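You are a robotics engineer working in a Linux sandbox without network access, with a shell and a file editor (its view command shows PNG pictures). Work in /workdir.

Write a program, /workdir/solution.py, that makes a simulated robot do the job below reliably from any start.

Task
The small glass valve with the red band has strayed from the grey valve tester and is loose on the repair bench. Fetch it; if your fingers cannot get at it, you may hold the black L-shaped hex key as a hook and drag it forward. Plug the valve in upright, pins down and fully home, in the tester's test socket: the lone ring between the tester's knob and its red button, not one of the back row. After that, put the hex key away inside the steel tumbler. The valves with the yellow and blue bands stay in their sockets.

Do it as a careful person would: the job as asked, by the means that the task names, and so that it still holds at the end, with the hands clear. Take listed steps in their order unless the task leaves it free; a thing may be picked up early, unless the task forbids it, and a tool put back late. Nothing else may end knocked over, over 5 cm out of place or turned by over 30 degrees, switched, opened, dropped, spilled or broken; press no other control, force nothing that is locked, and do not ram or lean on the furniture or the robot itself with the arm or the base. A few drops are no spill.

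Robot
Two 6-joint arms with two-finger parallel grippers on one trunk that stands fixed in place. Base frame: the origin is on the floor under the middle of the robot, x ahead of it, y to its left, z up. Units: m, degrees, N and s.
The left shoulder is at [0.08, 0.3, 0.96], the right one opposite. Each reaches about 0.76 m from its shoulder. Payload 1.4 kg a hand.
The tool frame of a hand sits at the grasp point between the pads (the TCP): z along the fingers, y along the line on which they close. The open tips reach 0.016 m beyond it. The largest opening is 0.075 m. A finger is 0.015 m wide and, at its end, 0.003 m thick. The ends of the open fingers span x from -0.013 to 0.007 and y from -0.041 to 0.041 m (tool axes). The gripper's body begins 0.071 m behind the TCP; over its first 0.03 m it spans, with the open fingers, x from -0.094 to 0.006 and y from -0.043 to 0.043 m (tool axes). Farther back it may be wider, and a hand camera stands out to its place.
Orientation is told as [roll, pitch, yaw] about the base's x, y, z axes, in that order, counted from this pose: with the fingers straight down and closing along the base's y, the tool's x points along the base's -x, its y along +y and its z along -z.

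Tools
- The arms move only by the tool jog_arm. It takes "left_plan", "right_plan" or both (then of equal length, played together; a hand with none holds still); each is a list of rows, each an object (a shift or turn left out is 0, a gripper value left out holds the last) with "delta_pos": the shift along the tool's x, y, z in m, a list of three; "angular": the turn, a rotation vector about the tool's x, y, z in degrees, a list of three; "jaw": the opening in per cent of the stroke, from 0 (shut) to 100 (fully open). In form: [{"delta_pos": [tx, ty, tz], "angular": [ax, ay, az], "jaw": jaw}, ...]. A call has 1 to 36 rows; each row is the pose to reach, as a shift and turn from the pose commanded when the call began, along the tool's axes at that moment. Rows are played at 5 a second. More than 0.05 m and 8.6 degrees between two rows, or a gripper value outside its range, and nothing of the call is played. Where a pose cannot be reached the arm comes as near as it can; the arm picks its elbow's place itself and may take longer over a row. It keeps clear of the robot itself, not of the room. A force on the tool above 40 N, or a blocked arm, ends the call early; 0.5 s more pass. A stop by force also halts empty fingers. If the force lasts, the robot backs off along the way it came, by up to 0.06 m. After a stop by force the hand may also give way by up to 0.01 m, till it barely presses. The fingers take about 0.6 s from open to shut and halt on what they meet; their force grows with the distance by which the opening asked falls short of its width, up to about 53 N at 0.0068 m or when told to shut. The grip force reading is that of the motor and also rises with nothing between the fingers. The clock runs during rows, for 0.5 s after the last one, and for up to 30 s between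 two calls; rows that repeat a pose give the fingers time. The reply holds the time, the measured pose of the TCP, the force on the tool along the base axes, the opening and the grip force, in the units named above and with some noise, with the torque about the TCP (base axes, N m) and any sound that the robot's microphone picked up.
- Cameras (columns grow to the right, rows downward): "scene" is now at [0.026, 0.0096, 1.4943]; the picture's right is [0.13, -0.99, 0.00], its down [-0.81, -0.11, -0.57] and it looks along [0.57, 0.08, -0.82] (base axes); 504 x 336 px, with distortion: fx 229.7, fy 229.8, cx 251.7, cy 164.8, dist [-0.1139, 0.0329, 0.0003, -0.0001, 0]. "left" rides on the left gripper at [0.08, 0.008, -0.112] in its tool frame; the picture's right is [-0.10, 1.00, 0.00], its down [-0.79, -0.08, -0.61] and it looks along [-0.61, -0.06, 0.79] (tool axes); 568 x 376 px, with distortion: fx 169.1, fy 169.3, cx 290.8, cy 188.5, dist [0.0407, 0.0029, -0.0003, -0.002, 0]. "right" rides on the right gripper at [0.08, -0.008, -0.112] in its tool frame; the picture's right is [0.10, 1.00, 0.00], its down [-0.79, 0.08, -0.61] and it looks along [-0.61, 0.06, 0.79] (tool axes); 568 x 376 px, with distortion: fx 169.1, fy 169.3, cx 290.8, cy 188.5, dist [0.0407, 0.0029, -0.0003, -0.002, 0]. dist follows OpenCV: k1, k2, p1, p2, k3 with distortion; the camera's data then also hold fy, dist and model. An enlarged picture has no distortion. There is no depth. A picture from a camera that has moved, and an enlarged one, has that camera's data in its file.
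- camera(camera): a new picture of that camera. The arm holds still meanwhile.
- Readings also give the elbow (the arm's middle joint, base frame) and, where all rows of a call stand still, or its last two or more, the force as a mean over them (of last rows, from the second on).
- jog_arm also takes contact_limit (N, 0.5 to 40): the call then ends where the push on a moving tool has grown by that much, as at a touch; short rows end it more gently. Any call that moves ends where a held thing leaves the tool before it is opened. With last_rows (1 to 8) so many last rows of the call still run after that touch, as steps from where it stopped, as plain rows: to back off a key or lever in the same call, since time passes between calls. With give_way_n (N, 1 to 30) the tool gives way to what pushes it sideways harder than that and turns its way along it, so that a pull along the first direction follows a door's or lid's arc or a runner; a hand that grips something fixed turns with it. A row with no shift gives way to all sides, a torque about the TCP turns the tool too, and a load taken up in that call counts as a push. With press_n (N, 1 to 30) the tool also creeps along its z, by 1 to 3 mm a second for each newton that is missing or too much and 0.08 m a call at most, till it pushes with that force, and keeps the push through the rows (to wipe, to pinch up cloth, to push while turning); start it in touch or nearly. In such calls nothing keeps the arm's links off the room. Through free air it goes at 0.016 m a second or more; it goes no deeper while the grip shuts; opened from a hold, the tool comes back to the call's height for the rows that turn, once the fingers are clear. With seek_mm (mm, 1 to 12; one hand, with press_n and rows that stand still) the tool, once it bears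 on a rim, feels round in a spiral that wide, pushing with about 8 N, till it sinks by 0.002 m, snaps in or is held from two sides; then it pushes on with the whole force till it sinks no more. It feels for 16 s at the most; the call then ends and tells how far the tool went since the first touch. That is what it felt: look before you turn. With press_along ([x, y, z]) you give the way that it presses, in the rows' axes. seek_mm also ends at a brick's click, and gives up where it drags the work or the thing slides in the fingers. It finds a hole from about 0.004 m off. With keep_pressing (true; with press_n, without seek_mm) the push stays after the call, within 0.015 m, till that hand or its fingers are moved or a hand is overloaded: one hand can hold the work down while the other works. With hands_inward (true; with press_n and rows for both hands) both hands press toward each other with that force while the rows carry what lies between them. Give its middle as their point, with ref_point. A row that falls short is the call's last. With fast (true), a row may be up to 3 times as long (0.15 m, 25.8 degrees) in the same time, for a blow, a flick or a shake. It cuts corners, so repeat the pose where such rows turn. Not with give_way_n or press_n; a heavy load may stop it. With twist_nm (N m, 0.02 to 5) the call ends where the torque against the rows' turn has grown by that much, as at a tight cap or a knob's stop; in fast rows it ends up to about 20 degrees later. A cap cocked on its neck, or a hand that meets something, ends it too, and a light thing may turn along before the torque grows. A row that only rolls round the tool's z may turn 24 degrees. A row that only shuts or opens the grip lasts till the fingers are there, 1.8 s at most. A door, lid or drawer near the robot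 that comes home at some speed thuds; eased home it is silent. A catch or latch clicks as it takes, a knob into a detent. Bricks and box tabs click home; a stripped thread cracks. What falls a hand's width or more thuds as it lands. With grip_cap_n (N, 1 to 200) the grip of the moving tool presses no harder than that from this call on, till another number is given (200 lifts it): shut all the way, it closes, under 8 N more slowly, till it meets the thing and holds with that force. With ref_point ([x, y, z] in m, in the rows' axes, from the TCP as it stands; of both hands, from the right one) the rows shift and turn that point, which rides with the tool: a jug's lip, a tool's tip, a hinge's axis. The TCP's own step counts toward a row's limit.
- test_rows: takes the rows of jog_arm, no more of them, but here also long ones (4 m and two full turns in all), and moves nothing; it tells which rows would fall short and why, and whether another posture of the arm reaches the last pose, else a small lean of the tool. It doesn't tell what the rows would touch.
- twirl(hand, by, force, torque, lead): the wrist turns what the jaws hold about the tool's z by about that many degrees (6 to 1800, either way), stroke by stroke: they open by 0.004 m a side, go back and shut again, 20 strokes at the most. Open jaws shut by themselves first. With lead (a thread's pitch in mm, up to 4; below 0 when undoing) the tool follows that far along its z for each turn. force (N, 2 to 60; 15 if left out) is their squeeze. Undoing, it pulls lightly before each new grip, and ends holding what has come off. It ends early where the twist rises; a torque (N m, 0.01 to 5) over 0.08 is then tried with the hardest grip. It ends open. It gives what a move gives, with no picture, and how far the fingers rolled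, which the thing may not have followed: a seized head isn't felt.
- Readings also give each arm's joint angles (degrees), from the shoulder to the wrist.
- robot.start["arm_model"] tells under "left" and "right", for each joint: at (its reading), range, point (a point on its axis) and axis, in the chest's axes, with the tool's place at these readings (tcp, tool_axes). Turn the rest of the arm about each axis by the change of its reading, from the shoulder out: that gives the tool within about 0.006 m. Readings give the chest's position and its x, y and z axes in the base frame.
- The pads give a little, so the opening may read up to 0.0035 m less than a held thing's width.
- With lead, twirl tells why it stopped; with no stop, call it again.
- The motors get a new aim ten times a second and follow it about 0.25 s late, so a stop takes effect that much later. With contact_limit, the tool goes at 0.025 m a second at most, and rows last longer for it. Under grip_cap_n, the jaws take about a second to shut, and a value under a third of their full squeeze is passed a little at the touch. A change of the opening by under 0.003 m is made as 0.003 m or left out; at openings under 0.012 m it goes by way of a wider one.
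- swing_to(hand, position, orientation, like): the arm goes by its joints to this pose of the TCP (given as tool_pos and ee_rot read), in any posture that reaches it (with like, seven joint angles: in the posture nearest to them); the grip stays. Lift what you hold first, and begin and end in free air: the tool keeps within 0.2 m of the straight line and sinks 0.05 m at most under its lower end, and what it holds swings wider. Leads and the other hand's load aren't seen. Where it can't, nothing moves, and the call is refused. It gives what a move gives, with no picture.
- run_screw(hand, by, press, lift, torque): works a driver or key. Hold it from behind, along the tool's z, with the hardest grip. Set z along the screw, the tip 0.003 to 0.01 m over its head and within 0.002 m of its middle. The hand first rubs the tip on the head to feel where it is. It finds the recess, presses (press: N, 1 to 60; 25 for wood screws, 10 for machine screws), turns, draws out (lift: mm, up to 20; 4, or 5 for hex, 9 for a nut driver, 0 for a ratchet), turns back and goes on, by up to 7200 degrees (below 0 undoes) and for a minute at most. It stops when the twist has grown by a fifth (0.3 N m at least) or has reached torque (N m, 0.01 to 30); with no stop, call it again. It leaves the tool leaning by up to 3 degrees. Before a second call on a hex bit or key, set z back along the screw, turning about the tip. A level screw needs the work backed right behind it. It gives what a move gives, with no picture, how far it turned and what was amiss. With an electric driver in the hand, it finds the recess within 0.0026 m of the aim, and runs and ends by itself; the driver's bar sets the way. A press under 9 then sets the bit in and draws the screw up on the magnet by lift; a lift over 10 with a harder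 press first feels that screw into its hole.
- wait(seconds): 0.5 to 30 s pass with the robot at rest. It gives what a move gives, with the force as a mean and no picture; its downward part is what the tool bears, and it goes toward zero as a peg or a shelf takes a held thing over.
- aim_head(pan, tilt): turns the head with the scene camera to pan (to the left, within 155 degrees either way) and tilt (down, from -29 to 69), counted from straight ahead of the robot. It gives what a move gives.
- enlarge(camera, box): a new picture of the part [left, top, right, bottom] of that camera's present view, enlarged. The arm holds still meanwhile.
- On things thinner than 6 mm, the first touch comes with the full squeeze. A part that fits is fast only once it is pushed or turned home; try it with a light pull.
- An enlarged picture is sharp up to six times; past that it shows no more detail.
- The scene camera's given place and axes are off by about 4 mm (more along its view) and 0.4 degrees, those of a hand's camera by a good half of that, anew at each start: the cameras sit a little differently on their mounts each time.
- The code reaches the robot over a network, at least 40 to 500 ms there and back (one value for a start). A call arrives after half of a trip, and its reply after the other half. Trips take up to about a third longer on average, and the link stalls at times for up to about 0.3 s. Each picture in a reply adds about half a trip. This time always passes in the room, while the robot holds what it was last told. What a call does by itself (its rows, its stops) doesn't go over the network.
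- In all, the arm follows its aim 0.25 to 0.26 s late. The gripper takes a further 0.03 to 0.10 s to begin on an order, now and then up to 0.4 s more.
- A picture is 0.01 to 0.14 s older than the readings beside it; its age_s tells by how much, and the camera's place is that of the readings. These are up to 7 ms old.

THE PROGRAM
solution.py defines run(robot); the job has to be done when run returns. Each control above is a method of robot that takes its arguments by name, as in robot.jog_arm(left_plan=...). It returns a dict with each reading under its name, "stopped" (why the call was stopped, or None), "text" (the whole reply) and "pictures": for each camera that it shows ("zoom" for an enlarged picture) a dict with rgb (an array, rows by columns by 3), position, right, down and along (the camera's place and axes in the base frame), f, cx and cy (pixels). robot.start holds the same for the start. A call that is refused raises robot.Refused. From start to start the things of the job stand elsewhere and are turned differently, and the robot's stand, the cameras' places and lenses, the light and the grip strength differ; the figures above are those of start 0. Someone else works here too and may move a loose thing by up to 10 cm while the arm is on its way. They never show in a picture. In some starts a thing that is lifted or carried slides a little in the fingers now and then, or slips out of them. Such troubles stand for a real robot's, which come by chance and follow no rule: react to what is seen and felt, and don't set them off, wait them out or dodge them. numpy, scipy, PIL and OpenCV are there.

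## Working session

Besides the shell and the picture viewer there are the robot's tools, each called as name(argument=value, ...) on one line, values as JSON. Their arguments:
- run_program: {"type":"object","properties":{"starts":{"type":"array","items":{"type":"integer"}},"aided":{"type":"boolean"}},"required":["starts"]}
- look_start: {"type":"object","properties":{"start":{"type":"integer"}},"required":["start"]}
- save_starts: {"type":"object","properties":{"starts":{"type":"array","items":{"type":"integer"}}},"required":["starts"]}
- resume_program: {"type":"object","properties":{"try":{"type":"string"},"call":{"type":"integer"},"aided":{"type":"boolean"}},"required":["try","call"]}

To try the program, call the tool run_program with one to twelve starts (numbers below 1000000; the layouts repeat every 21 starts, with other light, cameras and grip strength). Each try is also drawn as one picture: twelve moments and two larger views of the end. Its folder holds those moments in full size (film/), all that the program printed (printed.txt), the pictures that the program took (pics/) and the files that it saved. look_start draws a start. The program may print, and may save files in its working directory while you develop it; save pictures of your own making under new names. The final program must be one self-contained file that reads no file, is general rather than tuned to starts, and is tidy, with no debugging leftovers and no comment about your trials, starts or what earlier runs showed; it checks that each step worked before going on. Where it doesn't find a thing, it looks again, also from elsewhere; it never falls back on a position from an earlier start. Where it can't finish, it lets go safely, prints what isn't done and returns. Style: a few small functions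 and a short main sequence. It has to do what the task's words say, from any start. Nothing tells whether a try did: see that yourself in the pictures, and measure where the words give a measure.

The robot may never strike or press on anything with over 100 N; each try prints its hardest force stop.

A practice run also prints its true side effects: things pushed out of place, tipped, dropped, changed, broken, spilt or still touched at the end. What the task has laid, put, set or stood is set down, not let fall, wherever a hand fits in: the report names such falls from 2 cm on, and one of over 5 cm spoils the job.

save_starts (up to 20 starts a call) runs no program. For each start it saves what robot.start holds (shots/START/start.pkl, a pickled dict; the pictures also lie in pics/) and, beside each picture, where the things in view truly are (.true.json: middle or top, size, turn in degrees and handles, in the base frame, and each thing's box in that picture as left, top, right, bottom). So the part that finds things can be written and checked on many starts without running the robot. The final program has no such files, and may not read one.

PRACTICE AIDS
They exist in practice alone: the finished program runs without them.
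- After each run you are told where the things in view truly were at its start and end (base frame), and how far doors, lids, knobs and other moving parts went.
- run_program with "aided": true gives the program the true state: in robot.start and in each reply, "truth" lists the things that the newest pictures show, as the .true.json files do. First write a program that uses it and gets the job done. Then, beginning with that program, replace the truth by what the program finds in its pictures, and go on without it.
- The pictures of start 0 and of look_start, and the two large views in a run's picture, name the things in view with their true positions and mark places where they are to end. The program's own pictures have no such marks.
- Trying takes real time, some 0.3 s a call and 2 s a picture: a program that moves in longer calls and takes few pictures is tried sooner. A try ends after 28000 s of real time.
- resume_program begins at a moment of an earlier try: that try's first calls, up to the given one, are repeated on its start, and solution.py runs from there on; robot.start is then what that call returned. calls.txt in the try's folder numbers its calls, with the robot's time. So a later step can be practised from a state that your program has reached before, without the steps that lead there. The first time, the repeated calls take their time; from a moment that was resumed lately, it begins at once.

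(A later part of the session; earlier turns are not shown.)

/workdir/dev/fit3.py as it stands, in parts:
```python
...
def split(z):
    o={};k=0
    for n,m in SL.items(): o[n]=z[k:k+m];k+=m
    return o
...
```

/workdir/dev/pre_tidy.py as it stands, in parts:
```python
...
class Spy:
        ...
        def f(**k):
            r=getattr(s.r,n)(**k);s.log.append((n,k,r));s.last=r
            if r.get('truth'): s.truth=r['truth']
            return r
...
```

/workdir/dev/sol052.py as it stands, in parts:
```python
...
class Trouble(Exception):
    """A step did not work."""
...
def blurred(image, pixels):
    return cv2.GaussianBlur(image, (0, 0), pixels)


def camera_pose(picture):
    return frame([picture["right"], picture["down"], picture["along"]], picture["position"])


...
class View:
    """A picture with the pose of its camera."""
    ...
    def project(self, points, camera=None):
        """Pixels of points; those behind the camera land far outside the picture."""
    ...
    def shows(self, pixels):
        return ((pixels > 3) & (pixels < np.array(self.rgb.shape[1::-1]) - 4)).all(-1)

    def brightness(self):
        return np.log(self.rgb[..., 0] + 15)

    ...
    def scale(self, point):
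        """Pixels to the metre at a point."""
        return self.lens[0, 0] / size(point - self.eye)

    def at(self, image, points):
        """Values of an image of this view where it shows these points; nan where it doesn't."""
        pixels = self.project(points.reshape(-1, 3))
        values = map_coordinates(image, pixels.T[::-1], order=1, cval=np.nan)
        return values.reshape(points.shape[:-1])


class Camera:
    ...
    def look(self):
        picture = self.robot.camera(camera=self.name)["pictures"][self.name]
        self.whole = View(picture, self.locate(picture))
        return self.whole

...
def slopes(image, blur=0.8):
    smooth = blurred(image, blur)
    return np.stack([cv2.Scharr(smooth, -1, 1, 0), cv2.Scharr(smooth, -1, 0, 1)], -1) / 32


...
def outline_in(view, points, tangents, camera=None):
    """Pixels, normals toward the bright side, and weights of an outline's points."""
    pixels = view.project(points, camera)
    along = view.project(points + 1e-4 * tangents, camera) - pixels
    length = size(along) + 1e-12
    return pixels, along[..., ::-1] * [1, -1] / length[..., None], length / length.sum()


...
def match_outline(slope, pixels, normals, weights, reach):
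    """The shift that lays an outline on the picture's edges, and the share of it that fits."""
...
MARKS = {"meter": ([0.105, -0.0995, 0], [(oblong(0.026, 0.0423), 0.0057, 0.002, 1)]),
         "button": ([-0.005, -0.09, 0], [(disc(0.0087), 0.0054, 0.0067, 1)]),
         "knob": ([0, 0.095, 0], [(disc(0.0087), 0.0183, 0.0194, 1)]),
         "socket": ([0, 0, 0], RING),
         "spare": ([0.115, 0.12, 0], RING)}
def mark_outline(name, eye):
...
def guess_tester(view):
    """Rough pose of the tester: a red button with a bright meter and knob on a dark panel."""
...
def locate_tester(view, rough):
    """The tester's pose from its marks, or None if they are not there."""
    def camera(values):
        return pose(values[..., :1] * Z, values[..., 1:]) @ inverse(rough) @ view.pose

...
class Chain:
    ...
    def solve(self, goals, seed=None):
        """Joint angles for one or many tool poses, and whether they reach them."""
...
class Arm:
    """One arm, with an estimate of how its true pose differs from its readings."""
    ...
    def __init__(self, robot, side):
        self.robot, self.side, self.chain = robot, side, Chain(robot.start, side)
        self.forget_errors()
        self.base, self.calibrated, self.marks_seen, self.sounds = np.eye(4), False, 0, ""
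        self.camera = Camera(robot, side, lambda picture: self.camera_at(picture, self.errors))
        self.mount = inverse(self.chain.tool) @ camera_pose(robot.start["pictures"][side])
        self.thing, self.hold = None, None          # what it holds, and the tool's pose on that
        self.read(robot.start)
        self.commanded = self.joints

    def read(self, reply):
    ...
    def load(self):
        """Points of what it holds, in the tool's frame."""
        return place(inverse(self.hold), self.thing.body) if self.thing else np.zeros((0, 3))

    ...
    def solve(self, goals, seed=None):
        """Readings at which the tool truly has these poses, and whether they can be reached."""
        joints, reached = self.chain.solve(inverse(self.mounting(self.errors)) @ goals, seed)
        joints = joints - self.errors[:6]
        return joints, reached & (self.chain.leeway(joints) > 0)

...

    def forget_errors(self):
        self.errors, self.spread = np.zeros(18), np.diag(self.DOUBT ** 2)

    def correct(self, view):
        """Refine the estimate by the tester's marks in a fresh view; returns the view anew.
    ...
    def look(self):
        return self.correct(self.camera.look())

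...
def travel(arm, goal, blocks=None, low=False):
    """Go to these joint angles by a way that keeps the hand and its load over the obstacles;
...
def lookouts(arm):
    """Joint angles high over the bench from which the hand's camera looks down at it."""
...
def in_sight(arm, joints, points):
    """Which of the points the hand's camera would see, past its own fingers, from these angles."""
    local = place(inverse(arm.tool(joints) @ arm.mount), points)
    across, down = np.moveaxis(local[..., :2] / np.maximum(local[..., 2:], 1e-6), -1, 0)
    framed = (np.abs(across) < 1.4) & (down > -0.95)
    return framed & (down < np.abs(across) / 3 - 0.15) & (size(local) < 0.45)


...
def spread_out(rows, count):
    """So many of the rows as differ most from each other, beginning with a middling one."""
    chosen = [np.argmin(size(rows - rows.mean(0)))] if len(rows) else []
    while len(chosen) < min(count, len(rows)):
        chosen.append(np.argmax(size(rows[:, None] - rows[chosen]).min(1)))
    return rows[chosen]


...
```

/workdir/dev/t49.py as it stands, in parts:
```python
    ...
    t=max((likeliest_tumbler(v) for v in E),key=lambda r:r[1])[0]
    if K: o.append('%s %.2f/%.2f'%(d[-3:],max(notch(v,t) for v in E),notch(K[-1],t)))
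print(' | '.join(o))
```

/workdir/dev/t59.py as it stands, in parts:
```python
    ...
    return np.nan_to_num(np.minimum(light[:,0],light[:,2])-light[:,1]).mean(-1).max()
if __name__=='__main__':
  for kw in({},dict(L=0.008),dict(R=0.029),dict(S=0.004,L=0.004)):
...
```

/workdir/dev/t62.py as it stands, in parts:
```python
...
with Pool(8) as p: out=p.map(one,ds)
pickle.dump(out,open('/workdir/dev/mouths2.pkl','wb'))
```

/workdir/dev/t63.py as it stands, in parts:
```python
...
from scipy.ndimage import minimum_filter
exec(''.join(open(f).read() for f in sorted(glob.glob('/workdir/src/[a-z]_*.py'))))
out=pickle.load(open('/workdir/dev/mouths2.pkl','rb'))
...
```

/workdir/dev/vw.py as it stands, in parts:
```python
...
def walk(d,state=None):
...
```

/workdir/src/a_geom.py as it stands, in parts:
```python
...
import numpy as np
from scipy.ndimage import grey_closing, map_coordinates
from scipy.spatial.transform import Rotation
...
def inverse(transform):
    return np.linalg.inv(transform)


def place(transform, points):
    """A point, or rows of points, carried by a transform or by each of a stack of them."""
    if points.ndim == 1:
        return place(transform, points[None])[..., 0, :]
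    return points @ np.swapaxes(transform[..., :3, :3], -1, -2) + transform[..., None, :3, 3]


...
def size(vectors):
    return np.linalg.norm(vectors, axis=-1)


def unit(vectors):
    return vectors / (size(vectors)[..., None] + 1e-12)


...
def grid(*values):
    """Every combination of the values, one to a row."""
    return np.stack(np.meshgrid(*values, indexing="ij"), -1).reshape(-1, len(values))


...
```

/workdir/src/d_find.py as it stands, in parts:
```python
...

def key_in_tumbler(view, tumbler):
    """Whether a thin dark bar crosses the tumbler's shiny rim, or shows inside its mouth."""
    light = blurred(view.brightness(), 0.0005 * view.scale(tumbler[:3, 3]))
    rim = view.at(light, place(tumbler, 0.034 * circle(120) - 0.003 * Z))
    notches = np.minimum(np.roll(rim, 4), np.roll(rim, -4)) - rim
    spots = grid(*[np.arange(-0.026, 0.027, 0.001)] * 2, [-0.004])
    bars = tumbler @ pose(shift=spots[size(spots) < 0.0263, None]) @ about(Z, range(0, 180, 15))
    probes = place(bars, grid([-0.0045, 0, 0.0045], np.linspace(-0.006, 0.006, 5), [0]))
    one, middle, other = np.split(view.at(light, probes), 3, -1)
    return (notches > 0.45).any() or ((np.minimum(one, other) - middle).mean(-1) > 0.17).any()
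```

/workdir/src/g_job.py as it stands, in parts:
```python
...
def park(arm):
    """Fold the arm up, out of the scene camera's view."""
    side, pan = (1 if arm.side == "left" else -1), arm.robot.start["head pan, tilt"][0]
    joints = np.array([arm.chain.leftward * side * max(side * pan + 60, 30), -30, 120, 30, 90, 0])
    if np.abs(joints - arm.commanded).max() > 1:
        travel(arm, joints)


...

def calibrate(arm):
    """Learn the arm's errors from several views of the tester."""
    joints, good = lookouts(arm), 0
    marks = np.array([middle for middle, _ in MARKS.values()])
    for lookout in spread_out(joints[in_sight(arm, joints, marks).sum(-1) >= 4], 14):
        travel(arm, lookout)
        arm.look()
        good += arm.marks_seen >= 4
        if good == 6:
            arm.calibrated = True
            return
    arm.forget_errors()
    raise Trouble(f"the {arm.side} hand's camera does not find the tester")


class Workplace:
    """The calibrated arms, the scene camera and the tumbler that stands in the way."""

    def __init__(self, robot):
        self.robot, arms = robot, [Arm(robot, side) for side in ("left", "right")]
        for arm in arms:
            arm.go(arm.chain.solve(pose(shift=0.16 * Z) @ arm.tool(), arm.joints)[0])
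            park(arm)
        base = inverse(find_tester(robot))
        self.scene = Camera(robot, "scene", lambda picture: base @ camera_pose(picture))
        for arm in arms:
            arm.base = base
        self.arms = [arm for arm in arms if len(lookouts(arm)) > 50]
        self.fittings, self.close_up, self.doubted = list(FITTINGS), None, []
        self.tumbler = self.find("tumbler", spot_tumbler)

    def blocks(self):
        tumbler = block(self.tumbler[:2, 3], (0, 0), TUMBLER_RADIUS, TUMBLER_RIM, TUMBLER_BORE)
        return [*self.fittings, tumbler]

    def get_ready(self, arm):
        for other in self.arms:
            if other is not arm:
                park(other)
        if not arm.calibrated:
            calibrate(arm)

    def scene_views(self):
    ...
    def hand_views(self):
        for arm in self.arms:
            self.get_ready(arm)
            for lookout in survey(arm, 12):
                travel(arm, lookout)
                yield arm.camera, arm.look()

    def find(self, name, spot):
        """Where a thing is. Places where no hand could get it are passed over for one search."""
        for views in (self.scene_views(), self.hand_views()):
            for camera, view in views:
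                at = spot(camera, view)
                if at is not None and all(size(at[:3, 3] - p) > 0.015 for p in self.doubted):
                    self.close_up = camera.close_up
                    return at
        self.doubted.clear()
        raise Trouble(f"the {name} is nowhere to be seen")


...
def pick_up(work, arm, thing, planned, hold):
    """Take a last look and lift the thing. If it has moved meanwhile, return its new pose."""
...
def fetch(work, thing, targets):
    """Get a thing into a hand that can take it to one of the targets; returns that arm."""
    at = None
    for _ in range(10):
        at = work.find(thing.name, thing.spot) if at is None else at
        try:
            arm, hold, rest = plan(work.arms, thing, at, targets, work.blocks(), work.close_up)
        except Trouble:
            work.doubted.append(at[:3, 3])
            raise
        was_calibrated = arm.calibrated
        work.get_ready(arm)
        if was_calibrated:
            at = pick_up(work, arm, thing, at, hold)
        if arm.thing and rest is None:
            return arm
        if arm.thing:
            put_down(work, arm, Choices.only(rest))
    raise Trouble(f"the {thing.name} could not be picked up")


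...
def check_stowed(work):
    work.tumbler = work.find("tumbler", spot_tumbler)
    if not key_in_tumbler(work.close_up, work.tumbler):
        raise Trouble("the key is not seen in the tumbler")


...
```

```bash
cd /workdir; python3 - <<'EOF'
p='src/d_find.py';s=open(p).read()
old=s[s.index('def key_in_tumbler'):]
new='''def key_in_tumbler(empty, now):
    """Whether a patch of the tumbler's rim or mouth looks darker than when it was empty. Each of
    the two is a view with the tumbler's pose in it."""
    cells = grid(*[np.linspace(-0.04, 0.04, 81)] * 2, [-0.003]).reshape(81, 81, 3)
    before, after = (view.at(blurred(view.brightness(), 0.0008 * view.scale(rim[:3, 3])),
                             place(rim, cells)) for view, rim in (empty, now))
    mouth = size(cells) < 0.034
    darker = (grey_erosion(before, 5) - after)[mouth] - np.median((before - after)[mouth])
    return (darker > 0.2).any()


'''
open(p,'w').write(s.replace(old,new))
p='src/a_geom.py';s=open(p).read();open(p,'w').write(s.replace('grey_closing, map','grey_closing, grey_erosion, map'))
p='src/g_job.py';s=open(p).read()
s=s.replace('key_in_tumbler(work.close_up, work.tumbler)','key_in_tumbler(work.empty_tumbler, (work.close_up, work.tumbler))')
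s=s.replace('''        self.tumbler = self.find("tumbler", spot_tumbler)

''','''        self.tumbler = self.find("tumbler", spot_tumbler)
        self.empty_tumbler = self.close_up, self.tumbler

''')
open(p,'w').write(s)
EOF
cat > dev/t64.py <<'EOF'
# replays the right hand's calibration pictures of a production run
import glob,pickle,json,os,sys
exec(''.join(open(f).read() for f in sorted(glob.glob('/workdir/src/[a-z]_*.py'))))
out=pickle.load(open('/workdir/dev/mouths2.pkl','rb'))
T=lambda r:(View(*r[:2]),r[2])
print('empty says yes',sum(key_in_tumbler(T(g[0][1]),T(g[1][1])) for n,g in out),'key says yes',sum(key_in_tumbler(T(g[0][1]),T(g[-1][1])) for n,g in out),len(out))
d='/workdir/runs/052_start236/pics/'
def pic(f):
    c=json.load(open(f));c['rgb']=cv2.imread(f.replace('.json','.png'))[...,::-1];return c
class R: start=pickle.load(open('/workdir/shots/236/start.pkl','rb'))
fs=sorted(glob.glob(d+'*.json'),key=lambda f:int(os.path.basename(f).split('_')[0]))[3:]
v=[View(p,camera_pose(p)) for p in map(pic,fs[:2])];base=inverse(locate_tester(v[1],guess_tester(v[0])))
pics=[pic(f) for f in fs if 'right' in f][:14]
def replay(show=True):
    arm=Arm(R,'right');arm.base=base;o=[]
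    for p in pics:
        arm.joints=arm.chain.solve(camera_pose(p)@inverse(arm.mount))[0]
        view=arm.correct(View(p,arm.camera.locate(p)))
        sl=slopes(view.brightness());sh=''
        for n in MARKS:
            pts,tg=mark_outline(n,view.eye);st=unit(view.eye-pts.mean(0))[2]
            s=match_outline(sl,*outline_in(view,pts,tg),4)[1] if view.shows(view.project(pts.mean(0)))[0] else -1
            sh+=' %s %.2f/%.2f'%(n[:2],s,st)
        o.append('%d%s'%(arm.marks_seen,sh if show else ''))
    print(('\n' if show else ' ').join(o))
if __name__=='__main__': replay()
EOF
timeout 300 python3 dev/t64.py
```

```text
empty says yes 0 key says yes 46 46
3 me 1.00/0.51 bu 1.00/0.63 kn 0.76/0.46 so 0.18/0.57 sp 0.38/0.41
3 me 0.92/0.55 bu 1.00/0.70 kn -1.00/0.73 so 0.36/0.78 sp 0.41/0.56
3 me -1.00/0.82 bu 1.00/0.95 kn 1.00/0.60 so 0.59/0.80 sp 0.88/0.55
3 me 0.96/0.47 bu 1.00/0.61 kn 0.71/0.47 so 0.24/0.57 sp 0.38/0.40
3 me 0.74/0.49 bu 1.00/0.61 kn 0.97/0.38 so 0.62/0.50 sp 0.51/0.35
3 me 0.84/0.56 bu 1.00/0.72 kn 1.00/0.53 so 0.56/0.66 sp 0.68/0.45
3 me 0.73/0.56 bu 1.00/0.69 kn 0.57/0.53 so 0.20/0.64 sp 0.21/0.46
3 me 0.83/0.41 bu 1.00/0.53 kn 0.00/0.48 so 0.55/0.55 sp 0.28/0.39
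3 me 0.94/0.38 bu 0.15/0.49 kn 0.28/0.34 so 0.24/0.43 sp 0.62/0.30
4 me 0.97/0.49 bu 1.00/0.62 kn 1.00/0.60 so 0.56/0.65 sp 0.81/0.48
3 me 1.00/0.58 bu 1.00/0.69 kn 1.00/0.41 so 0.64/0.55 sp 0.51/0.38
3 me 0.77/0.54 bu 1.00/0.66 kn 1.00/0.47 so 0.68/0.58 sp 0.57/0.42
3 me 0.95/0.39 bu 1.00/0.50 kn 1.00/0.39 so 0.62/0.47 sp 0.43/0.34
3 me 0.93/0.42 bu 1.00/0.55 kn 1.00/0.45 so 0.61/0.54 sp 0.55/0.37
```

```bash
cd /workdir; rm -rf dev/src052; cp -r src dev/src052; python3 - <<'EOF'
def edit(p,pairs):
    s=open(p).read()
    for a,b in pairs:
        assert s.count(a)==1,(p,a)
        s=s.replace(a,b)
    open(p,'w').write(s)
s=open('src/g_job.py').read()
old=s[s.index('def calibrate(arm):'):s.index('class Workplace:')]
edit('src/g_job.py',[(old,'''def calibrate(arm):
    """Learn the arm's errors from several views of the tester, while the ring of its test socket
    is still bare. Tells whether that worked."""
    joints, good = lookouts(arm), 0
    marks = np.array([middle for middle, _ in MARKS.values()])
    for lookout in spread_out(joints[in_sight(arm, joints, marks).sum(-1) >= 4], 24):
        with suppress(Trouble):
            travel(arm, lookout)
            arm.look()
            good += arm.marks_seen >= 4
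        if good == 6:
            arm.calibrated = True
            break
    park(arm)
    return arm.calibrated


'''),
('''        self.arms = [arm for arm in arms if len(lookouts(arm)) > 50]
''','''        self.arms = [arm for arm in arms if len(lookouts(arm)) > 50 and calibrate(arm)]
        if not self.arms:
            raise Trouble("no hand's camera finds the tester")
'''),
('''    def get_ready(self, arm):
        for other in self.arms:
            if other is not arm:
                park(other)
        if not arm.calibrated:
            calibrate(arm)
''','''    def make_room(self, arm):
        for other in self.arms:
            if other is not arm:
                park(other)
'''),
('            self.get_ready(arm)\n','            self.make_room(arm)\n'),
('''        return at
    work.get_ready(arm)
''','''        return at
    work.make_room(arm)
'''),
('''        was_calibrated = arm.calibrated
        work.get_ready(arm)
        if was_calibrated:
            at = pick_up(work, arm, thing, at, hold)
''','''        work.make_room(arm)
        at = pick_up(work, arm, thing, at, hold)
''')])
edit('src/c_arm.py',[('''        self.forget_errors()
''','''        self.errors, self.spread = np.zeros(18), np.diag(self.DOUBT ** 2)
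'''),('''    def forget_errors(self):
        self.errors, self.spread = np.zeros(18), np.diag(self.DOUBT ** 2)

''','')])
EOF
dev/build.sh; grep -n -E "get_ready|forget_errors|key_on_rim" solution.py; awk 'length>100' solution.py | wc -l; cp solution.py dev/sol053.py
python3 - <<'EOF'
# names used but never defined
import ast,builtins
t=ast.parse(open('/workdir/solution.py').read())
defined=set(dir(builtins))|{n.name for n in ast.walk(t) if isinstance(n,(ast.FunctionDef,ast.ClassDef))}|{n.id for n in ast.walk(t) if isinstance(n,ast.Name) and not isinstance(n.ctx,ast.Load)}|{n.arg for n in ast.walk(t) if isinstance(n,ast.arg)}|{(a.asname or a.name) for n in ast.walk(t) if isinstance(n,(ast.Import,ast.ImportFrom)) for a in n.names}|{n.name for n in ast.walk(t) if isinstance(n,ast.ExceptHandler)}
used={n.id for n in ast.walk(t) if isinstance(n,ast.Name) and isinstance(n.ctx,ast.Load)}|{n.attr for n in ast.walk(t) if isinstance(n,ast.Attribute)}
print('undefined',{n.id for n in ast.walk(t) if isinstance(n,ast.Name) and isinstance(n.ctx,ast.Load)}-defined)
print('unused',{n.name for n in ast.walk(t) if isinstance(n,(ast.FunctionDef,ast.ClassDef))}-used)
EOF
```

```text
0
undefined set()
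unused {'run', '__init__', '__post_init__'}
```

run_program(starts=[242,243,244,245,246,247,248,249,250,251])

```text
start 242: the program ran to its end; ended at 343 s after 174 calls; force stops 0; side effects: none; picture: runs/054_start242/film.png
truly, at the start (base frame, m): banded valve middle [0.7, 0.12, 0.853], turned 0.0 degrees; valve tester test socket middle [0.626, -0.14, 0.892], turned -90.0 degrees; hex key middle [0.502, 0.075, 0.822], turned 68.0 degrees; steel tumbler middle [0.527, -0.252, 0.864], turned 139.0 degrees; small parts drawer middle [0.636, 0.3, 0.716], slid to 0.0 (shut 0.0, open 0.3); pickup winder crank middle [0.548, -0.57, 0.895], turned to 0.0 degrees (shut 0.0, open 360.0); string drawer middle [0.636, -0.2, 0.716], slid to 0.0 (shut 0.0, open 0.3); turns counter reset button middle [0.608, -0.54, 0.944], slid to -0.0 (shut 0.0, open 0.003); iron cord middle [0.667, 0.472, 0.826]; heater voltage knob middle [0.626, -0.045, 0.899], turned to 0.0 degrees (shut 0.0, open 120.0); soldering iron middle [0.781, 0.33, 0.863], turned -90.0 degrees; soldering iron stand middle [0.756, 0.33, 0.846], turned -90.0 degrees; solder reel middle [0.766, 0.22, 0.834], turned 0.0 degrees; banded valve middle [0.741, -0.12, 0.918], turned -90.0 degrees; banded valve middle [0.741, -0.07, 0.918], turned -90.0 degrees
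truly, at the end (base frame, m): banded valve middle [0.627, -0.139, 0.918], turned -22.0 degrees; valve tester test socket middle [0.626, -0.14, 0.892], turned -90.0 degrees; hex key middle [0.534, -0.246, 0.87], turned -154.0 degrees; steel tumbler middle [0.527, -0.252, 0.864], turned 139.0 degrees; iron cord middle [0.667, 0.472, 0.826]
truly, parts that move: small parts drawer slides from 0 (shut) to 300 (open) mm: 0 at the start, 0 to 0 on the way, 0 at the end; pickup winder crank turns from 0 (shut) to 360 (open) degrees: 0 at the start, 0 to 0 on the way, 0 at the end; string drawer slides from 0 (shut) to 300 (open) mm: 0 at the start, 0 to 0 on the way, 0 at the end; turns counter reset button slides from 0 (shut) to 3 (open) mm: -0 at the start, -0 to -0 on the way, -0 at the end; heater voltage knob turns from 0 (shut) to 120 (open) degrees: 0 at the start, 0 to 0 on the way, 0 at the end; emission test button slides from 0 (shut) to 3 (open) mm: -0 at the start, -0 to -0 on the way, -0 at the end; shorts test button slides from 0 (shut) to 3 (open) mm: -0 at the start, -0 to -0 on the way, -0 at the end; emission meter needle turns from 0 (shut) to 80 (open) degrees: -0 at the start, -0 to -0 on the way, -0 at the end

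start 243: the program ran to its end; ended at 228 s after 124 calls; force stops 1, the hardest at 40 N; side effects: none; picture: runs/054_start243/film.png
truly, at the start (base frame, m): banded valve middle [0.7, 0.32, 0.853], turned 0.0 degrees; valve tester test socket middle [0.626, 0.06, 0.892], turned -90.0 degrees; hex key middle [0.511, 0.223, 0.822], turned 63.0 degrees; steel tumbler middle [0.512, -0.236, 0.864], turned -60.0 degrees; heater voltage knob middle [0.626, 0.155, 0.899], turned to 0.0 degrees (shut 0.0, open 120.0); valve tester power switch middle [0.626, -0.14, 0.896], turned to -7.0 degrees (shut -7.0, open 7.0); shorts test button middle [0.621, -0.085, 0.894], slid to -0.0 (shut 0.0, open 0.003); pickup bobbin middle [0.716, -0.34, 0.895], turned to 0.0 degrees (shut 0.0, open 360.0); crimping lever middle [0.599, -0.55, 1.007], turned to -50.0 degrees (shut -50.0, open 3.0); emission test button middle [0.621, -0.03, 0.894], slid to -0.0 (shut 0.0, open 0.003); small parts drawer middle [0.636, 0.5, 0.716], slid to 0.0 (shut 0.0, open 0.3); banded valve middle [0.741, 0.13, 0.918], turned -90.0 degrees; solder reel middle [0.766, 0.42, 0.834], turned 0.0 degrees; waxing sponge middle [0.536, -0.67, 0.836]; banded valve middle [0.741, 0.08, 0.918], turned -90.0 degrees; string drawer middle [0.636, 0.0, 0.716], slid to 0.0 (shut 0.0, open 0.3)
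truly, at the end (base frame, m): banded valve middle [0.626, 0.06, 0.918], turned -26.0 degrees; valve tester test socket middle [0.626, 0.06, 0.892], turned -90.0 degrees; hex key middle [0.518, -0.245, 0.868], turned 132.0 degrees; steel tumbler middle [0.512, -0.236, 0.864], turned -60.0 degrees; crimping lever middle [0.599, -0.55, 1.007], turned to -50.0 degrees (shut -50.0, open 3.0); waxing sponge middle [0.536, -0.67, 0.836]
truly, parts that move: heater voltage knob turns from 0 (shut) to 120 (open) degrees: 0 at the start, 0 to 0 on the way, 0 at the end; valve tester power switch turns from -7 (shut) to 7 (open) degrees: -7 at the start, -7 to -7 on the way, -7 at the end; shorts test button slides from 0 (shut) to 3 (open) mm: -0 at the start, -0 to -0 on the way, -0 at the end; pickup bobbin turns from 0 (shut) to 360 (open) degrees: 0 at the start, 0 to 0 on the way, 0 at the end; crimping lever turns from -50 (shut) to 3 (open) degrees: -50 at the start, -50 to -50 on the way, -50 at the end; emission test button slides from 0 (shut) to 3 (open) mm: -0 at the start, -0 to -0 on the way, -0 at the end; small parts drawer slides from 0 (shut) to 300 (open) mm: 0 at the start, 0 to 0 on the way, 0 at the end; string drawer slides from 0 (shut) to 300 (open) mm: 0 at the start, 0 to 0 on the way, 0 at the end

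start 244: the program ran to its end; ended at 316 s after 156 calls; force stops 0; side effects: none; picture: runs/054_start244/film.png
truly, at the start (base frame, m): banded valve middle [0.7, 0.22, 0.853], turned 0.0 degrees; valve tester test socket middle [0.626, -0.04, 0.892], turned -90.0 degrees; hex key middle [0.519, 0.067, 0.822], turned -64.0 degrees; steel tumbler middle [0.514, -0.151, 0.864], turned 69.0 degrees; pickup winder crank middle [0.548, -0.47, 0.895], turned to 0.0 degrees (shut 0.0, open 360.0); valve tester power switch middle [0.626, -0.24, 0.896], turned to -7.0 degrees (shut -7.0, open 7.0); shorts test button middle [0.621, -0.185, 0.894], slid to -0.0 (shut 0.0, open 0.003); turns counter reset button middle [0.608, -0.44, 0.944], slid to -0.0 (shut 0.0, open 0.003); emission test button middle [0.621, -0.13, 0.894], slid to -0.0 (shut 0.0, open 0.003); small parts drawer middle [0.636, 0.4, 0.716], slid to 0.0 (shut 0.0, open 0.3); heater voltage knob middle [0.626, 0.055, 0.899], turned to 0.0 degrees (shut 0.0, open 120.0); string drawer middle [0.636, -0.1, 0.716], slid to 0.0 (shut 0.0, open 0.3); soldering iron middle [0.781, 0.43, 0.863], turned -90.0 degrees; solder reel middle [0.766, 0.32, 0.834], turned 0.0 degrees; soldering iron stand middle [0.756, 0.43, 0.846], turned -90.0 degrees; iron cord middle [0.667, 0.572, 0.826]
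truly, at the end (base frame, m): banded valve middle [0.626, -0.04, 0.918], turned -24.0 degrees; valve tester test socket middle [0.626, -0.04, 0.892], turned -90.0 degrees; hex key middle [0.522, -0.159, 0.869], turned 127.0 degrees; steel tumbler middle [0.514, -0.151, 0.864], turned 69.0 degrees
truly, parts that move: pickup winder crank turns from 0 (shut) to 360 (open) degrees: 0 at the start, 0 to 0 on the way, 0 at the end; valve tester power switch turns from -7 (shut) to 7 (open) degrees: -7 at the start, -7 to -7 on the way, -7 at the end; shorts test button slides from 0 (shut) to 3 (open) mm: -0 at the start, -0 to -0 on the way, -0 at the end; turns counter reset button slides from 0 (shut) to 3 (open) mm: -0 at the start, -0 to -0 on the way, -0 at the end; emission test button slides from 0 (shut) to 3 (open) mm: -0 at the start, -0 to -0 on the way, -0 at the end; small parts drawer slides from 0 (shut) to 300 (open) mm: 0 at the start, 0 to 0 on the way, 0 at the end; heater voltage knob turns from 0 (shut) to 120 (open) degrees: 0 at the start, 0 to 0 on the way, 0 at the end; string drawer slides from 0 (shut) to 300 (open) mm: 0 at the start, 0 to 0 on the way, 0 at the end

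start 245: the program ran to its end; ended at 229 s after 116 calls; force stops 0; side effects: none; picture: runs/054_start245/film.png
truly, at the start (base frame, m): banded valve middle [0.7, 0.32, 0.853], turned 0.0 degrees; valve tester test socket middle [0.626, 0.06, 0.892], turned -90.0 degrees; hex key middle [0.559, 0.404, 0.822], turned 84.0 degrees; steel tumbler middle [0.53, -0.083, 0.864], turned -124.0 degrees; heater voltage knob middle [0.626, 0.155, 0.899], turned to 0.0 degrees (shut 0.0, open 120.0); valve tester power switch middle [0.626, -0.14, 0.896], turned to -7.0 degrees (shut -7.0, open 7.0); shorts test button middle [0.621, -0.085, 0.894], slid to -0.0 (shut 0.0, open 0.003); pickup bobbin middle [0.716, -0.34, 0.895], turned to 0.0 degrees (shut 0.0, open 360.0); crimping lever middle [0.599, -0.55, 1.007], turned to -50.0 degrees (shut -50.0, open 3.0); emission test button middle [0.621, -0.03, 0.894], slid to -0.0 (shut 0.0, open 0.003); small parts drawer middle [0.636, 0.5, 0.716], slid to 0.0 (shut 0.0, open 0.3); banded valve middle [0.741, 0.13, 0.918], turned -90.0 degrees; solder reel middle [0.766, 0.42, 0.834], turned 0.0 degrees; waxing sponge middle [0.536, -0.67, 0.836]; banded valve middle [0.741, 0.08, 0.918], turned -90.0 degrees; string drawer middle [0.636, 0.0, 0.716], slid to 0.0 (shut 0.0, open 0.3)
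truly, at the end (base frame, m): banded valve middle [0.626, 0.06, 0.918], turned -25.0 degrees; valve tester test socket middle [0.626, 0.06, 0.892], turned -90.0 degrees; hex key middle [0.536, -0.091, 0.869], turned 121.0 degrees; steel tumbler middle [0.53, -0.083, 0.864], turned -124.0 degrees; crimping lever middle [0.599, -0.55, 1.007], turned to -50.0 degrees (shut -50.0, open 3.0); waxing sponge middle [0.536, -0.67, 0.836]; pickup winder crank middle [0.548, -0.37, 0.895], turned to 0.0 degrees (shut 0.0, open 360.0)
truly, parts that move: heater voltage knob turns from 0 (shut) to 120 (open) degrees: 0 at the start, 0 to 0 on the way, 0 at the end; valve tester power switch turns from -7 (shut) to 7 (open) degrees: -7 at the start, -7 to -7 on the way, -7 at the end; shorts test button slides from 0 (shut) to 3 (open) mm: -0 at the start, -0 to -0 on the way, -0 at the end; pickup bobbin turns from 0 (shut) to 360 (open) degrees: 0 at the start, 0 to 0 on the way, 0 at the end; crimping lever turns from -50 (shut) to 3 (open) degrees: -50 at the start, -50 to -50 on the way, -50 at the end; emission test button slides from 0 (shut) to 3 (open) mm: -0 at the start, -0 to -0 on the way, -0 at the end; small parts drawer slides from 0 (shut) to 300 (open) mm: 0 at the start, 0 to 0 on the way, 0 at the end; string drawer slides from 0 (shut) to 300 (open) mm: 0 at the start, 0 to 0 on the way, 0 at the end

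start 246: the program ran to its end; ended at 313 s after 162 calls; force stops 0; side effects: none; picture: runs/054_start246/film.png
truly, at the start (base frame, m): banded valve middle [0.7, 0.27, 0.853], turned 0.0 degrees; valve tester test socket middle [0.626, 0.01, 0.892], turned -90.0 degrees; hex key middle [0.516, 0.218, 0.822], turned 146.0 degrees; steel tumbler middle [0.53, -0.086, 0.864], turned -95.0 degrees; pickup winder crank middle [0.548, -0.42, 0.895], turned to 0.0 degrees (shut 0.0, open 360.0); turns counter reset button middle [0.608, -0.39, 0.944], slid to -0.0 (shut 0.0, open 0.003); shorts test button middle [0.621, -0.135, 0.894], slid to -0.0 (shut 0.0, open 0.003); heater voltage knob middle [0.626, 0.105, 0.899], turned to 0.0 degrees (shut 0.0, open 120.0); emission test button middle [0.621, -0.08, 0.894], slid to -0.0 (shut 0.0, open 0.003); small parts drawer middle [0.636, 0.45, 0.716], slid to 0.0 (shut 0.0, open 0.3); solder reel middle [0.766, 0.37, 0.834], turned 0.0 degrees; crimping lever middle [0.599, -0.6, 1.007], turned to -50.0 degrees (shut -50.0, open 3.0); string drawer middle [0.636, -0.05, 0.716], slid to 0.0 (shut 0.0, open 0.3); soldering iron middle [0.781, 0.48, 0.863], turned -90.0 degrees; soldering iron stand middle [0.756, 0.48, 0.846], turned -90.0 degrees; banded valve middle [0.741, 0.08, 0.918], turned -90.0 degrees
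truly, at the end (base frame, m): banded valve middle [0.626, 0.01, 0.918], turned -24.0 degrees; valve tester test socket middle [0.626, 0.01, 0.892], turned -90.0 degrees; hex key middle [0.539, -0.095, 0.87], turned 125.0 degrees; steel tumbler middle [0.53, -0.086, 0.864], turned -95.0 degrees; pickup winder crank middle [0.548, -0.42, 0.895], turned to 0.0 degrees (shut 0.0, open 360.0); crimping lever middle [0.599, -0.6, 1.007], turned to -50.0 degrees (shut -50.0, open 3.0); turns counter reset button middle [0.608, -0.39, 0.944], slid to -0.0 (shut 0.0, open 0.003); waxing sponge middle [0.536, -0.72, 0.836]
truly, parts that move: pickup winder crank turns from 0 (shut) to 360 (open) degrees: 0 at the start, 0 to 0 on the way, 0 at the end; turns counter reset button slides from 0 (shut) to 3 (open) mm: -0 at the start, -0 to -0 on the way, -0 at the end; shorts test button slides from 0 (shut) to 3 (open) mm: -0 at the start, -0 to -0 on the way, -0 at the end; heater voltage knob turns from 0 (shut) to 120 (open) degrees: 0 at the start, 0 to 0 on the way, 0 at the end; emission test button slides from 0 (shut) to 3 (open) mm: -0 at the start, -0 to -0 on the way, -0 at the end; small parts drawer slides from 0 (shut) to 300 (open) mm: 0 at the start, 0 to 0 on the way, 0 at the end; crimping lever turns from -50 (shut) to 3 (open) degrees: -50 at the start, -50 to -50 on the way, -50 at the end; string drawer slides from 0 (shut) to 300 (open) mm: 0 at the start, 0 to 0 on the way, 0 at the end
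A try went wrong: the key is not in the fingers.

start 247: the program ran to its end; ended at 414 s after 201 calls; force stops 0; side effects: none; picture: runs/054_start247/film.png
truly, at the start (base frame, m): banded valve middle [0.7, 0.22, 0.853], turned 0.0 degrees; valve tester test socket middle [0.626, -0.04, 0.892], turned -90.0 degrees; hex key middle [0.549, 0.299, 0.822], turned -119.0 degrees; steel tumbler middle [0.53, -0.089, 0.864], turned 135.0 degrees; pickup winder crank middle [0.548, -0.47, 0.895], turned to 0.0 degrees (shut 0.0, open 360.0); valve tester power switch middle [0.626, -0.24, 0.896], turned to -7.0 degrees (shut -7.0, open 7.0); shorts test button middle [0.621, -0.185, 0.894], slid to -0.0 (shut 0.0, open 0.003); turns counter reset button middle [0.608, -0.44, 0.944], slid to -0.0 (shut 0.0, open 0.003); emission test button middle [0.621, -0.13, 0.894], slid to -0.0 (shut 0.0, open 0.003); small parts drawer middle [0.636, 0.4, 0.716], slid to 0.0 (shut 0.0, open 0.3); heater voltage knob middle [0.626, 0.055, 0.899], turned to 0.0 degrees (shut 0.0, open 120.0); pickup bobbin middle [0.716, -0.44, 0.895], turned to 0.0 degrees (shut 0.0, open 360.0); string drawer middle [0.636, -0.1, 0.716], slid to 0.0 (shut 0.0, open 0.3); soldering iron middle [0.781, 0.43, 0.863], turned -90.0 degrees; solder reel middle [0.766, 0.32, 0.834], turned 0.0 degrees; soldering iron stand middle [0.756, 0.43, 0.846], turned -90.0 degrees
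truly, at the end (base frame, m): banded valve middle [0.626, -0.04, 0.918], turned -23.0 degrees; valve tester test socket middle [0.626, -0.04, 0.892], turned -90.0 degrees; hex key middle [0.537, -0.098, 0.869], turned 130.0 degrees; steel tumbler middle [0.53, -0.089, 0.864], turned 135.0 degrees; pickup winder crank middle [0.548, -0.47, 0.895], turned to 0.0 degrees (shut 0.0, open 360.0); crimping lever middle [0.599, -0.65, 1.007], turned to -50.0 degrees (shut -50.0, open 3.0); turns counter reset button middle [0.608, -0.44, 0.944], slid to -0.0 (shut 0.0, open 0.003); waxing sponge middle [0.536, -0.77, 0.836]
truly, parts that move: pickup winder crank turns from 0 (shut) to 360 (open) degrees: 0 at the start, 0 to 0 on the way, 0 at the end; valve tester power switch turns from -7 (shut) to 7 (open) degrees: -7 at the start, -7 to -7 on the way, -7 at the end; shorts test button slides from 0 (shut) to 3 (open) mm: -0 at the start, -0 to -0 on the way, -0 at the end; turns counter reset button slides from 0 (shut) to 3 (open) mm: -0 at the start, -0 to -0 on the way, -0 at the end; emission test button slides from 0 (shut) to 3 (open) mm: -0 at the start, -0 to -0 on the way, -0 at the end; small parts drawer slides from 0 (shut) to 300 (open) mm: 0 at the start, 0 to 0 on the way, 0 at the end; heater voltage knob turns from 0 (shut) to 120 (open) degrees: 0 at the start, 0 to 0 on the way, 0 at the end; pickup bobbin turns from 0 (shut) to 360 (open) degrees: 0 at the start, 0 to 0 on the way, 0 at the end
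A try went wrong: the left arm stopped: stopped in row 17 (left hand): the held thing left the tool; the commanded pose is now the measured one.

start 248: the program ran to its end; ended at 291 s after 142 calls; force stops 0; side effects: none; picture: runs/054_start248/film.png
truly, at the start (base frame, m): banded valve middle [0.7, 0.27, 0.853], turned 0.0 degrees; valve tester test socket middle [0.626, 0.01, 0.892], turned -90.0 degrees; hex key middle [0.516, 0.303, 0.822], turned -25.0 degrees; steel tumbler middle [0.526, -0.132, 0.864], turned -33.0 degrees; pickup winder crank middle [0.548, -0.42, 0.895], turned to 0.0 degrees (shut 0.0, open 360.0); turns counter reset button middle [0.608, -0.39, 0.944], slid to -0.0 (shut 0.0, open 0.003); valve tester power switch middle [0.626, -0.19, 0.896], turned to -7.0 degrees (shut -7.0, open 7.0); shorts test button middle [0.621, -0.135, 0.894], slid to -0.0 (shut 0.0, open 0.003); heater voltage knob middle [0.626, 0.105, 0.899], turned to 0.0 degrees (shut 0.0, open 120.0); emission test button middle [0.621, -0.08, 0.894], slid to -0.0 (shut 0.0, open 0.003); small parts drawer middle [0.636, 0.45, 0.716], slid to 0.0 (shut 0.0, open 0.3); crimping lever middle [0.599, -0.6, 1.007], turned to -50.0 degrees (shut -50.0, open 3.0); solder reel middle [0.766, 0.37, 0.834], turned 0.0 degrees; string drawer middle [0.636, -0.05, 0.716], slid to 0.0 (shut 0.0, open 0.3); soldering iron middle [0.781, 0.48, 0.863], turned -90.0 degrees; soldering iron stand middle [0.756, 0.48, 0.846], turned -90.0 degrees
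truly, at the end (base frame, m): banded valve middle [0.626, 0.01, 0.918], turned -24.0 degrees; valve tester test socket middle [0.626, 0.01, 0.892], turned -90.0 degrees; hex key middle [0.533, -0.14, 0.869], turned 126.0 degrees; steel tumbler middle [0.526, -0.132, 0.864], turned -33.0 degrees; crimping lever middle [0.599, -0.6, 1.007], turned to -50.0 degrees (shut -50.0, open 3.0); pickup winder crank middle [0.548, -0.42, 0.895], turned to 0.0 degrees (shut 0.0, open 360.0); turns counter reset button middle [0.608, -0.39, 0.944], slid to -0.0 (shut 0.0, open 0.003); waxing sponge middle [0.536, -0.72, 0.836]
truly, parts that move: pickup winder crank turns from 0 (shut) to 360 (open) degrees: 0 at the start, 0 to 0 on the way, 0 at the end; turns counter reset button slides from 0 (shut) to 3 (open) mm: -0 at the start, -0 to -0 on the way, -0 at the end; valve tester power switch turns from -7 (shut) to 7 (open) degrees: -7 at the start, -7 to -7 on the way, -7 at the end; shorts test button slides from 0 (shut) to 3 (open) mm: -0 at the start, -0 to -0 on the way, -0 at the end; heater voltage knob turns from 0 (shut) to 120 (open) degrees: 0 at the start, 0 to 0 on the way, 0 at the end; emission test button slides from 0 (shut) to 3 (open) mm: -0 at the start, -0 to -0 on the way, -0 at the end; small parts drawer slides from 0 (shut) to 300 (open) mm: 0 at the start, 0 to 0 on the way, 0 at the end; crimping lever turns from -50 (shut) to 3 (open) degrees: -50 at the start, -50 to -50 on the way, -50 at the end

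start 249: the program ran to its end; ended at 224 s after 118 calls; force stops 0; side effects: none; picture: runs/054_start249/film.png
truly, at the start (base frame, m): banded valve middle [0.7, 0.32, 0.853], turned 0.0 degrees; valve tester test socket middle [0.626, 0.06, 0.892], turned -90.0 degrees; hex key middle [0.574, 0.285, 0.822], turned -85.0 degrees; steel tumbler middle [0.532, -0.184, 0.864], turned 77.0 degrees; heater voltage knob middle [0.626, 0.155, 0.899], turned to 0.0 degrees (shut 0.0, open 120.0); valve tester power switch middle [0.626, -0.14, 0.896], turned to -7.0 degrees (shut -7.0, open 7.0); shorts test button middle [0.621, -0.085, 0.894], slid to -0.0 (shut 0.0, open 0.003); pickup bobbin middle [0.716, -0.34, 0.895], turned to 0.0 degrees (shut 0.0, open 360.0); crimping lever middle [0.599, -0.55, 1.007], turned to -50.0 degrees (shut -50.0, open 3.0); emission test button middle [0.621, -0.03, 0.894], slid to -0.0 (shut 0.0, open 0.003); small parts drawer middle [0.636, 0.5, 0.716], slid to 0.0 (shut 0.0, open 0.3); banded valve middle [0.741, 0.13, 0.918], turned -90.0 degrees; waxing sponge middle [0.536, -0.67, 0.836]; banded valve middle [0.741, 0.08, 0.918], turned -90.0 degrees; soldering iron middle [0.781, 0.53, 0.863], turned -90.0 degrees; string drawer middle [0.636, 0.0, 0.716], slid to 0.0 (shut 0.0, open 0.3)
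truly, at the end (base frame, m): banded valve middle [0.626, 0.06, 0.918], turned -31.0 degrees; valve tester test socket middle [0.626, 0.06, 0.892], turned -90.0 degrees; hex key middle [0.54, -0.192, 0.869], turned 133.0 degrees; steel tumbler middle [0.532, -0.184, 0.864], turned 77.0 degrees; crimping lever middle [0.599, -0.55, 1.007], turned to -50.0 degrees (shut -50.0, open 3.0); pickup winder crank middle [0.548, -0.37, 0.895], turned to 0.0 degrees (shut 0.0, open 360.0); waxing sponge middle [0.536, -0.67, 0.836]; turns counter reset button middle [0.608, -0.34, 0.944], slid to -0.0 (shut 0.0, open 0.003)
truly, parts that move: heater voltage knob turns from 0 (shut) to 120 (open) degrees: 0 at the start, 0 to 0 on the way, 0 at the end; valve tester power switch turns from -7 (shut) to 7 (open) degrees: -7 at the start, -7 to -7 on the way, -7 at the end; shorts test button slides from 0 (shut) to 3 (open) mm: -0 at the start, -0 to -0 on the way, -0 at the end; pickup bobbin turns from 0 (shut) to 360 (open) degrees: 0 at the start, 0 to 0 on the way, 0 at the end; crimping lever turns from -50 (shut) to 3 (open) degrees: -50 at the start, -50 to -50 on the way, -50 at the end; emission test button slides from 0 (shut) to 3 (open) mm: -0 at the start, -0 to -0 on the way, -0 at the end; small parts drawer slides from 0 (shut) to 300 (open) mm: 0 at the start, 0 to 0 on the way, 0 at the end; string drawer slides from 0 (shut) to 300 (open) mm: 0 at the start, 0 to 0 on the way, 0 at the end

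start 250: the program ran to its end; ended at 310 s after 145 calls; force stops 0; side effects: none; picture: runs/054_start250/film.png
truly, at the start (base frame, m): banded valve middle [0.7, 0.12, 0.853], turned 0.0 degrees; valve tester test socket middle [0.626, -0.14, 0.892], turned -90.0 degrees; hex key middle [0.544, 0.091, 0.822], turned 34.0 degrees; steel tumbler middle [0.526, -0.263, 0.864], turned 15.0 degrees; emission test button middle [0.621, -0.23, 0.894], slid to -0.0 (shut 0.0, open 0.003); small parts drawer middle [0.636, 0.3, 0.716], slid to 0.0 (shut 0.0, open 0.3); pickup winder crank middle [0.548, -0.57, 0.895], turned to 0.0 degrees (shut 0.0, open 360.0); string drawer middle [0.636, -0.2, 0.716], slid to 0.0 (shut 0.0, open 0.3); turns counter reset button middle [0.608, -0.54, 0.944], slid to -0.0 (shut 0.0, open 0.003); iron cord middle [0.667, 0.472, 0.826]; heater voltage knob middle [0.626, -0.045, 0.899], turned to 0.0 degrees (shut 0.0, open 120.0); soldering iron middle [0.781, 0.33, 0.863], turned -90.0 degrees; soldering iron stand middle [0.756, 0.33, 0.846], turned -90.0 degrees; solder reel middle [0.766, 0.22, 0.834], turned 0.0 degrees; banded valve middle [0.741, -0.12, 0.918], turned -90.0 degrees; banded valve middle [0.741, -0.07, 0.918], turned -90.0 degrees
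truly, at the end (base frame, m): banded valve middle [0.627, -0.14, 0.918], turned -25.0 degrees; valve tester test socket middle [0.626, -0.14, 0.892], turned -90.0 degrees; hex key middle [0.535, -0.27, 0.869], turned 130.0 degrees; steel tumbler middle [0.526, -0.263, 0.864], turned 15.0 degrees
truly, parts that move: emission test button slides from 0 (shut) to 3 (open) mm: -0 at the start, -0 to -0 on the way, -0 at the end; small parts drawer slides from 0 (shut) to 300 (open) mm: 0 at the start, 0 to 0 on the way, 0 at the end; pickup winder crank turns from 0 (shut) to 360 (open) degrees: 0 at the start, 0 to 0 on the way, 0 at the end; string drawer slides from 0 (shut) to 300 (open) mm: 0 at the start, 0 to 0 on the way, 0 at the end; turns counter reset button slides from 0 (shut) to 3 (open) mm: -0 at the start, -0 to -0 on the way, -0 at the end; heater voltage knob turns from 0 (shut) to 120 (open) degrees: 0 at the start, 0 to 0 on the way, 0 at the end; shorts test button slides from 0 (shut) to 3 (open) mm: -0 at the start, -0 to -0 on the way, -0 at the end; emission meter needle turns from 0 (shut) to 80 (open) degrees: -0 at the start, -0 to -0 on the way, -0 at the end

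start 251: the program ran to its end; ended at 233 s after 128 calls; force stops 0; side effects: none; picture: runs/054_start251/film.png
truly, at the start (base frame, m): banded valve middle [0.7, 0.32, 0.853], turned 0.0 degrees; valve tester test socket middle [0.626, 0.06, 0.892], turned -90.0 degrees; hex key middle [0.522, 0.169, 0.822], turned 42.0 degrees; steel tumbler middle [0.519, -0.123, 0.864], turned 114.0 degrees; pickup winder crank middle [0.548, -0.37, 0.895], turned to 0.0 degrees (shut 0.0, open 360.0); turns counter reset button middle [0.608, -0.34, 0.944], slid to -0.0 (shut 0.0, open 0.003); heater voltage knob middle [0.626, 0.155, 0.899], turned to 0.0 degrees (shut 0.0, open 120.0); valve tester power switch middle [0.626, -0.14, 0.896], turned to -7.0 degrees (shut -7.0, open 7.0); shorts test button middle [0.621, -0.085, 0.894], slid to -0.0 (shut 0.0, open 0.003); pickup bobbin middle [0.716, -0.34, 0.895], turned to 0.0 degrees (shut 0.0, open 360.0); crimping lever middle [0.599, -0.55, 1.007], turned to -50.0 degrees (shut -50.0, open 3.0); emission test button middle [0.621, -0.03, 0.894], slid to -0.0 (shut 0.0, open 0.003); small parts drawer middle [0.636, 0.5, 0.716], slid to 0.0 (shut 0.0, open 0.3); banded valve middle [0.741, 0.13, 0.918], turned -90.0 degrees; waxing sponge middle [0.536, -0.67, 0.836]; banded valve middle [0.741, 0.08, 0.918], turned -90.0 degrees
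truly, at the end (base frame, m): banded valve middle [0.626, 0.06, 0.918], turned -24.0 degrees; valve tester test socket middle [0.626, 0.06, 0.892], turned -90.0 degrees; hex key middle [0.526, -0.13, 0.868], turned 133.0 degrees; steel tumbler middle [0.519, -0.123, 0.864], turned 114.0 degrees; crimping lever middle [0.599, -0.55, 1.007], turned to -50.0 degrees (shut -50.0, open 3.0); pickup winder crank middle [0.548, -0.37, 0.895], turned to 0.0 degrees (shut 0.0, open 360.0); turns counter reset button middle [0.608, -0.34, 0.944], slid to -0.0 (shut 0.0, open 0.003); waxing sponge middle [0.536, -0.67, 0.836]
truly, parts that move: pickup winder crank turns from 0 (shut) to 360 (open) degrees: 0 at the start, 0 to 0 on the way, 0 at the end; turns counter reset button slides from 0 (shut) to 3 (open) mm: -0 at the start, -0 to -0 on the way, -0 at the end; heater voltage knob turns from 0 (shut) to 120 (open) degrees: 0 at the start, 0 to 0 on the way, 0 at the end; valve tester power switch turns from -7 (shut) to 7 (open) degrees: -7 at the start, -7 to -7 on the way, -7 at the end; shorts test button slides from 0 (shut) to 3 (open) mm: -0 at the start, -0 to -0 on the way, -0 at the end; pickup bobbin turns from 0 (shut) to 360 (open) degrees: 0 at the start, 0 to 0 on the way, 0 at the end; crimping lever turns from -50 (shut) to 3 (open) degrees: -50 at the start, -50 to -50 on the way, -50 at the end; emission test button slides from 0 (shut) to 3 (open) mm: -0 at the start, -0 to -0 on the way, -0 at the end
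```

```bash
cd /workdir; cmp solution.py dev/sol053.py; for s in 243 246 247; do echo "== $s"; awk '$1+0>0{k=substr($4,1,1); if($4=="swing_to")k="["$1":S]"; printf "%s", k}' runs/054_start$s/calls.txt; echo; done
```

```text
== 243
jjjjcejcjcjcjcjcjcjjcjcjcjcjcjcjceeeceejjcejjjjjjjjjjcceejcceejjjjj[68:S]j[70:S]jjcceejceeeceejjjcejjjjjjjjcejcejcejjjceejjceejjjjceee
== 246
jjjjcejcjcjcjcjcjcjcjjcjcjcjcjcjcjceeeceejjjcejjjjjjjjjcceejjjjjjj[67:S]jjcceejjceeeceejjcejjjjjjjjjceeeceejjcejjjjjjjjjjjjjjjceejjcejjjjjjjjcejcejcejjjceejceejjjjceee
== 247
jjjjcejcjcjcjcjcjcjcjjcjcjcjcjcjcjceeeceejjjcejjceejjjjjjjjjjjjcceejjjjjjj[75:S]jjcceejjceeeceejjcejceejjjjjjjjjjjjjjjjceejjcejjjjjjjj[130:S]jjjceeeceejjcejjjjjjjjjjjjjjjceejjjcejjjjjjjjcejcejcejjjceejjcejjjjceee
```

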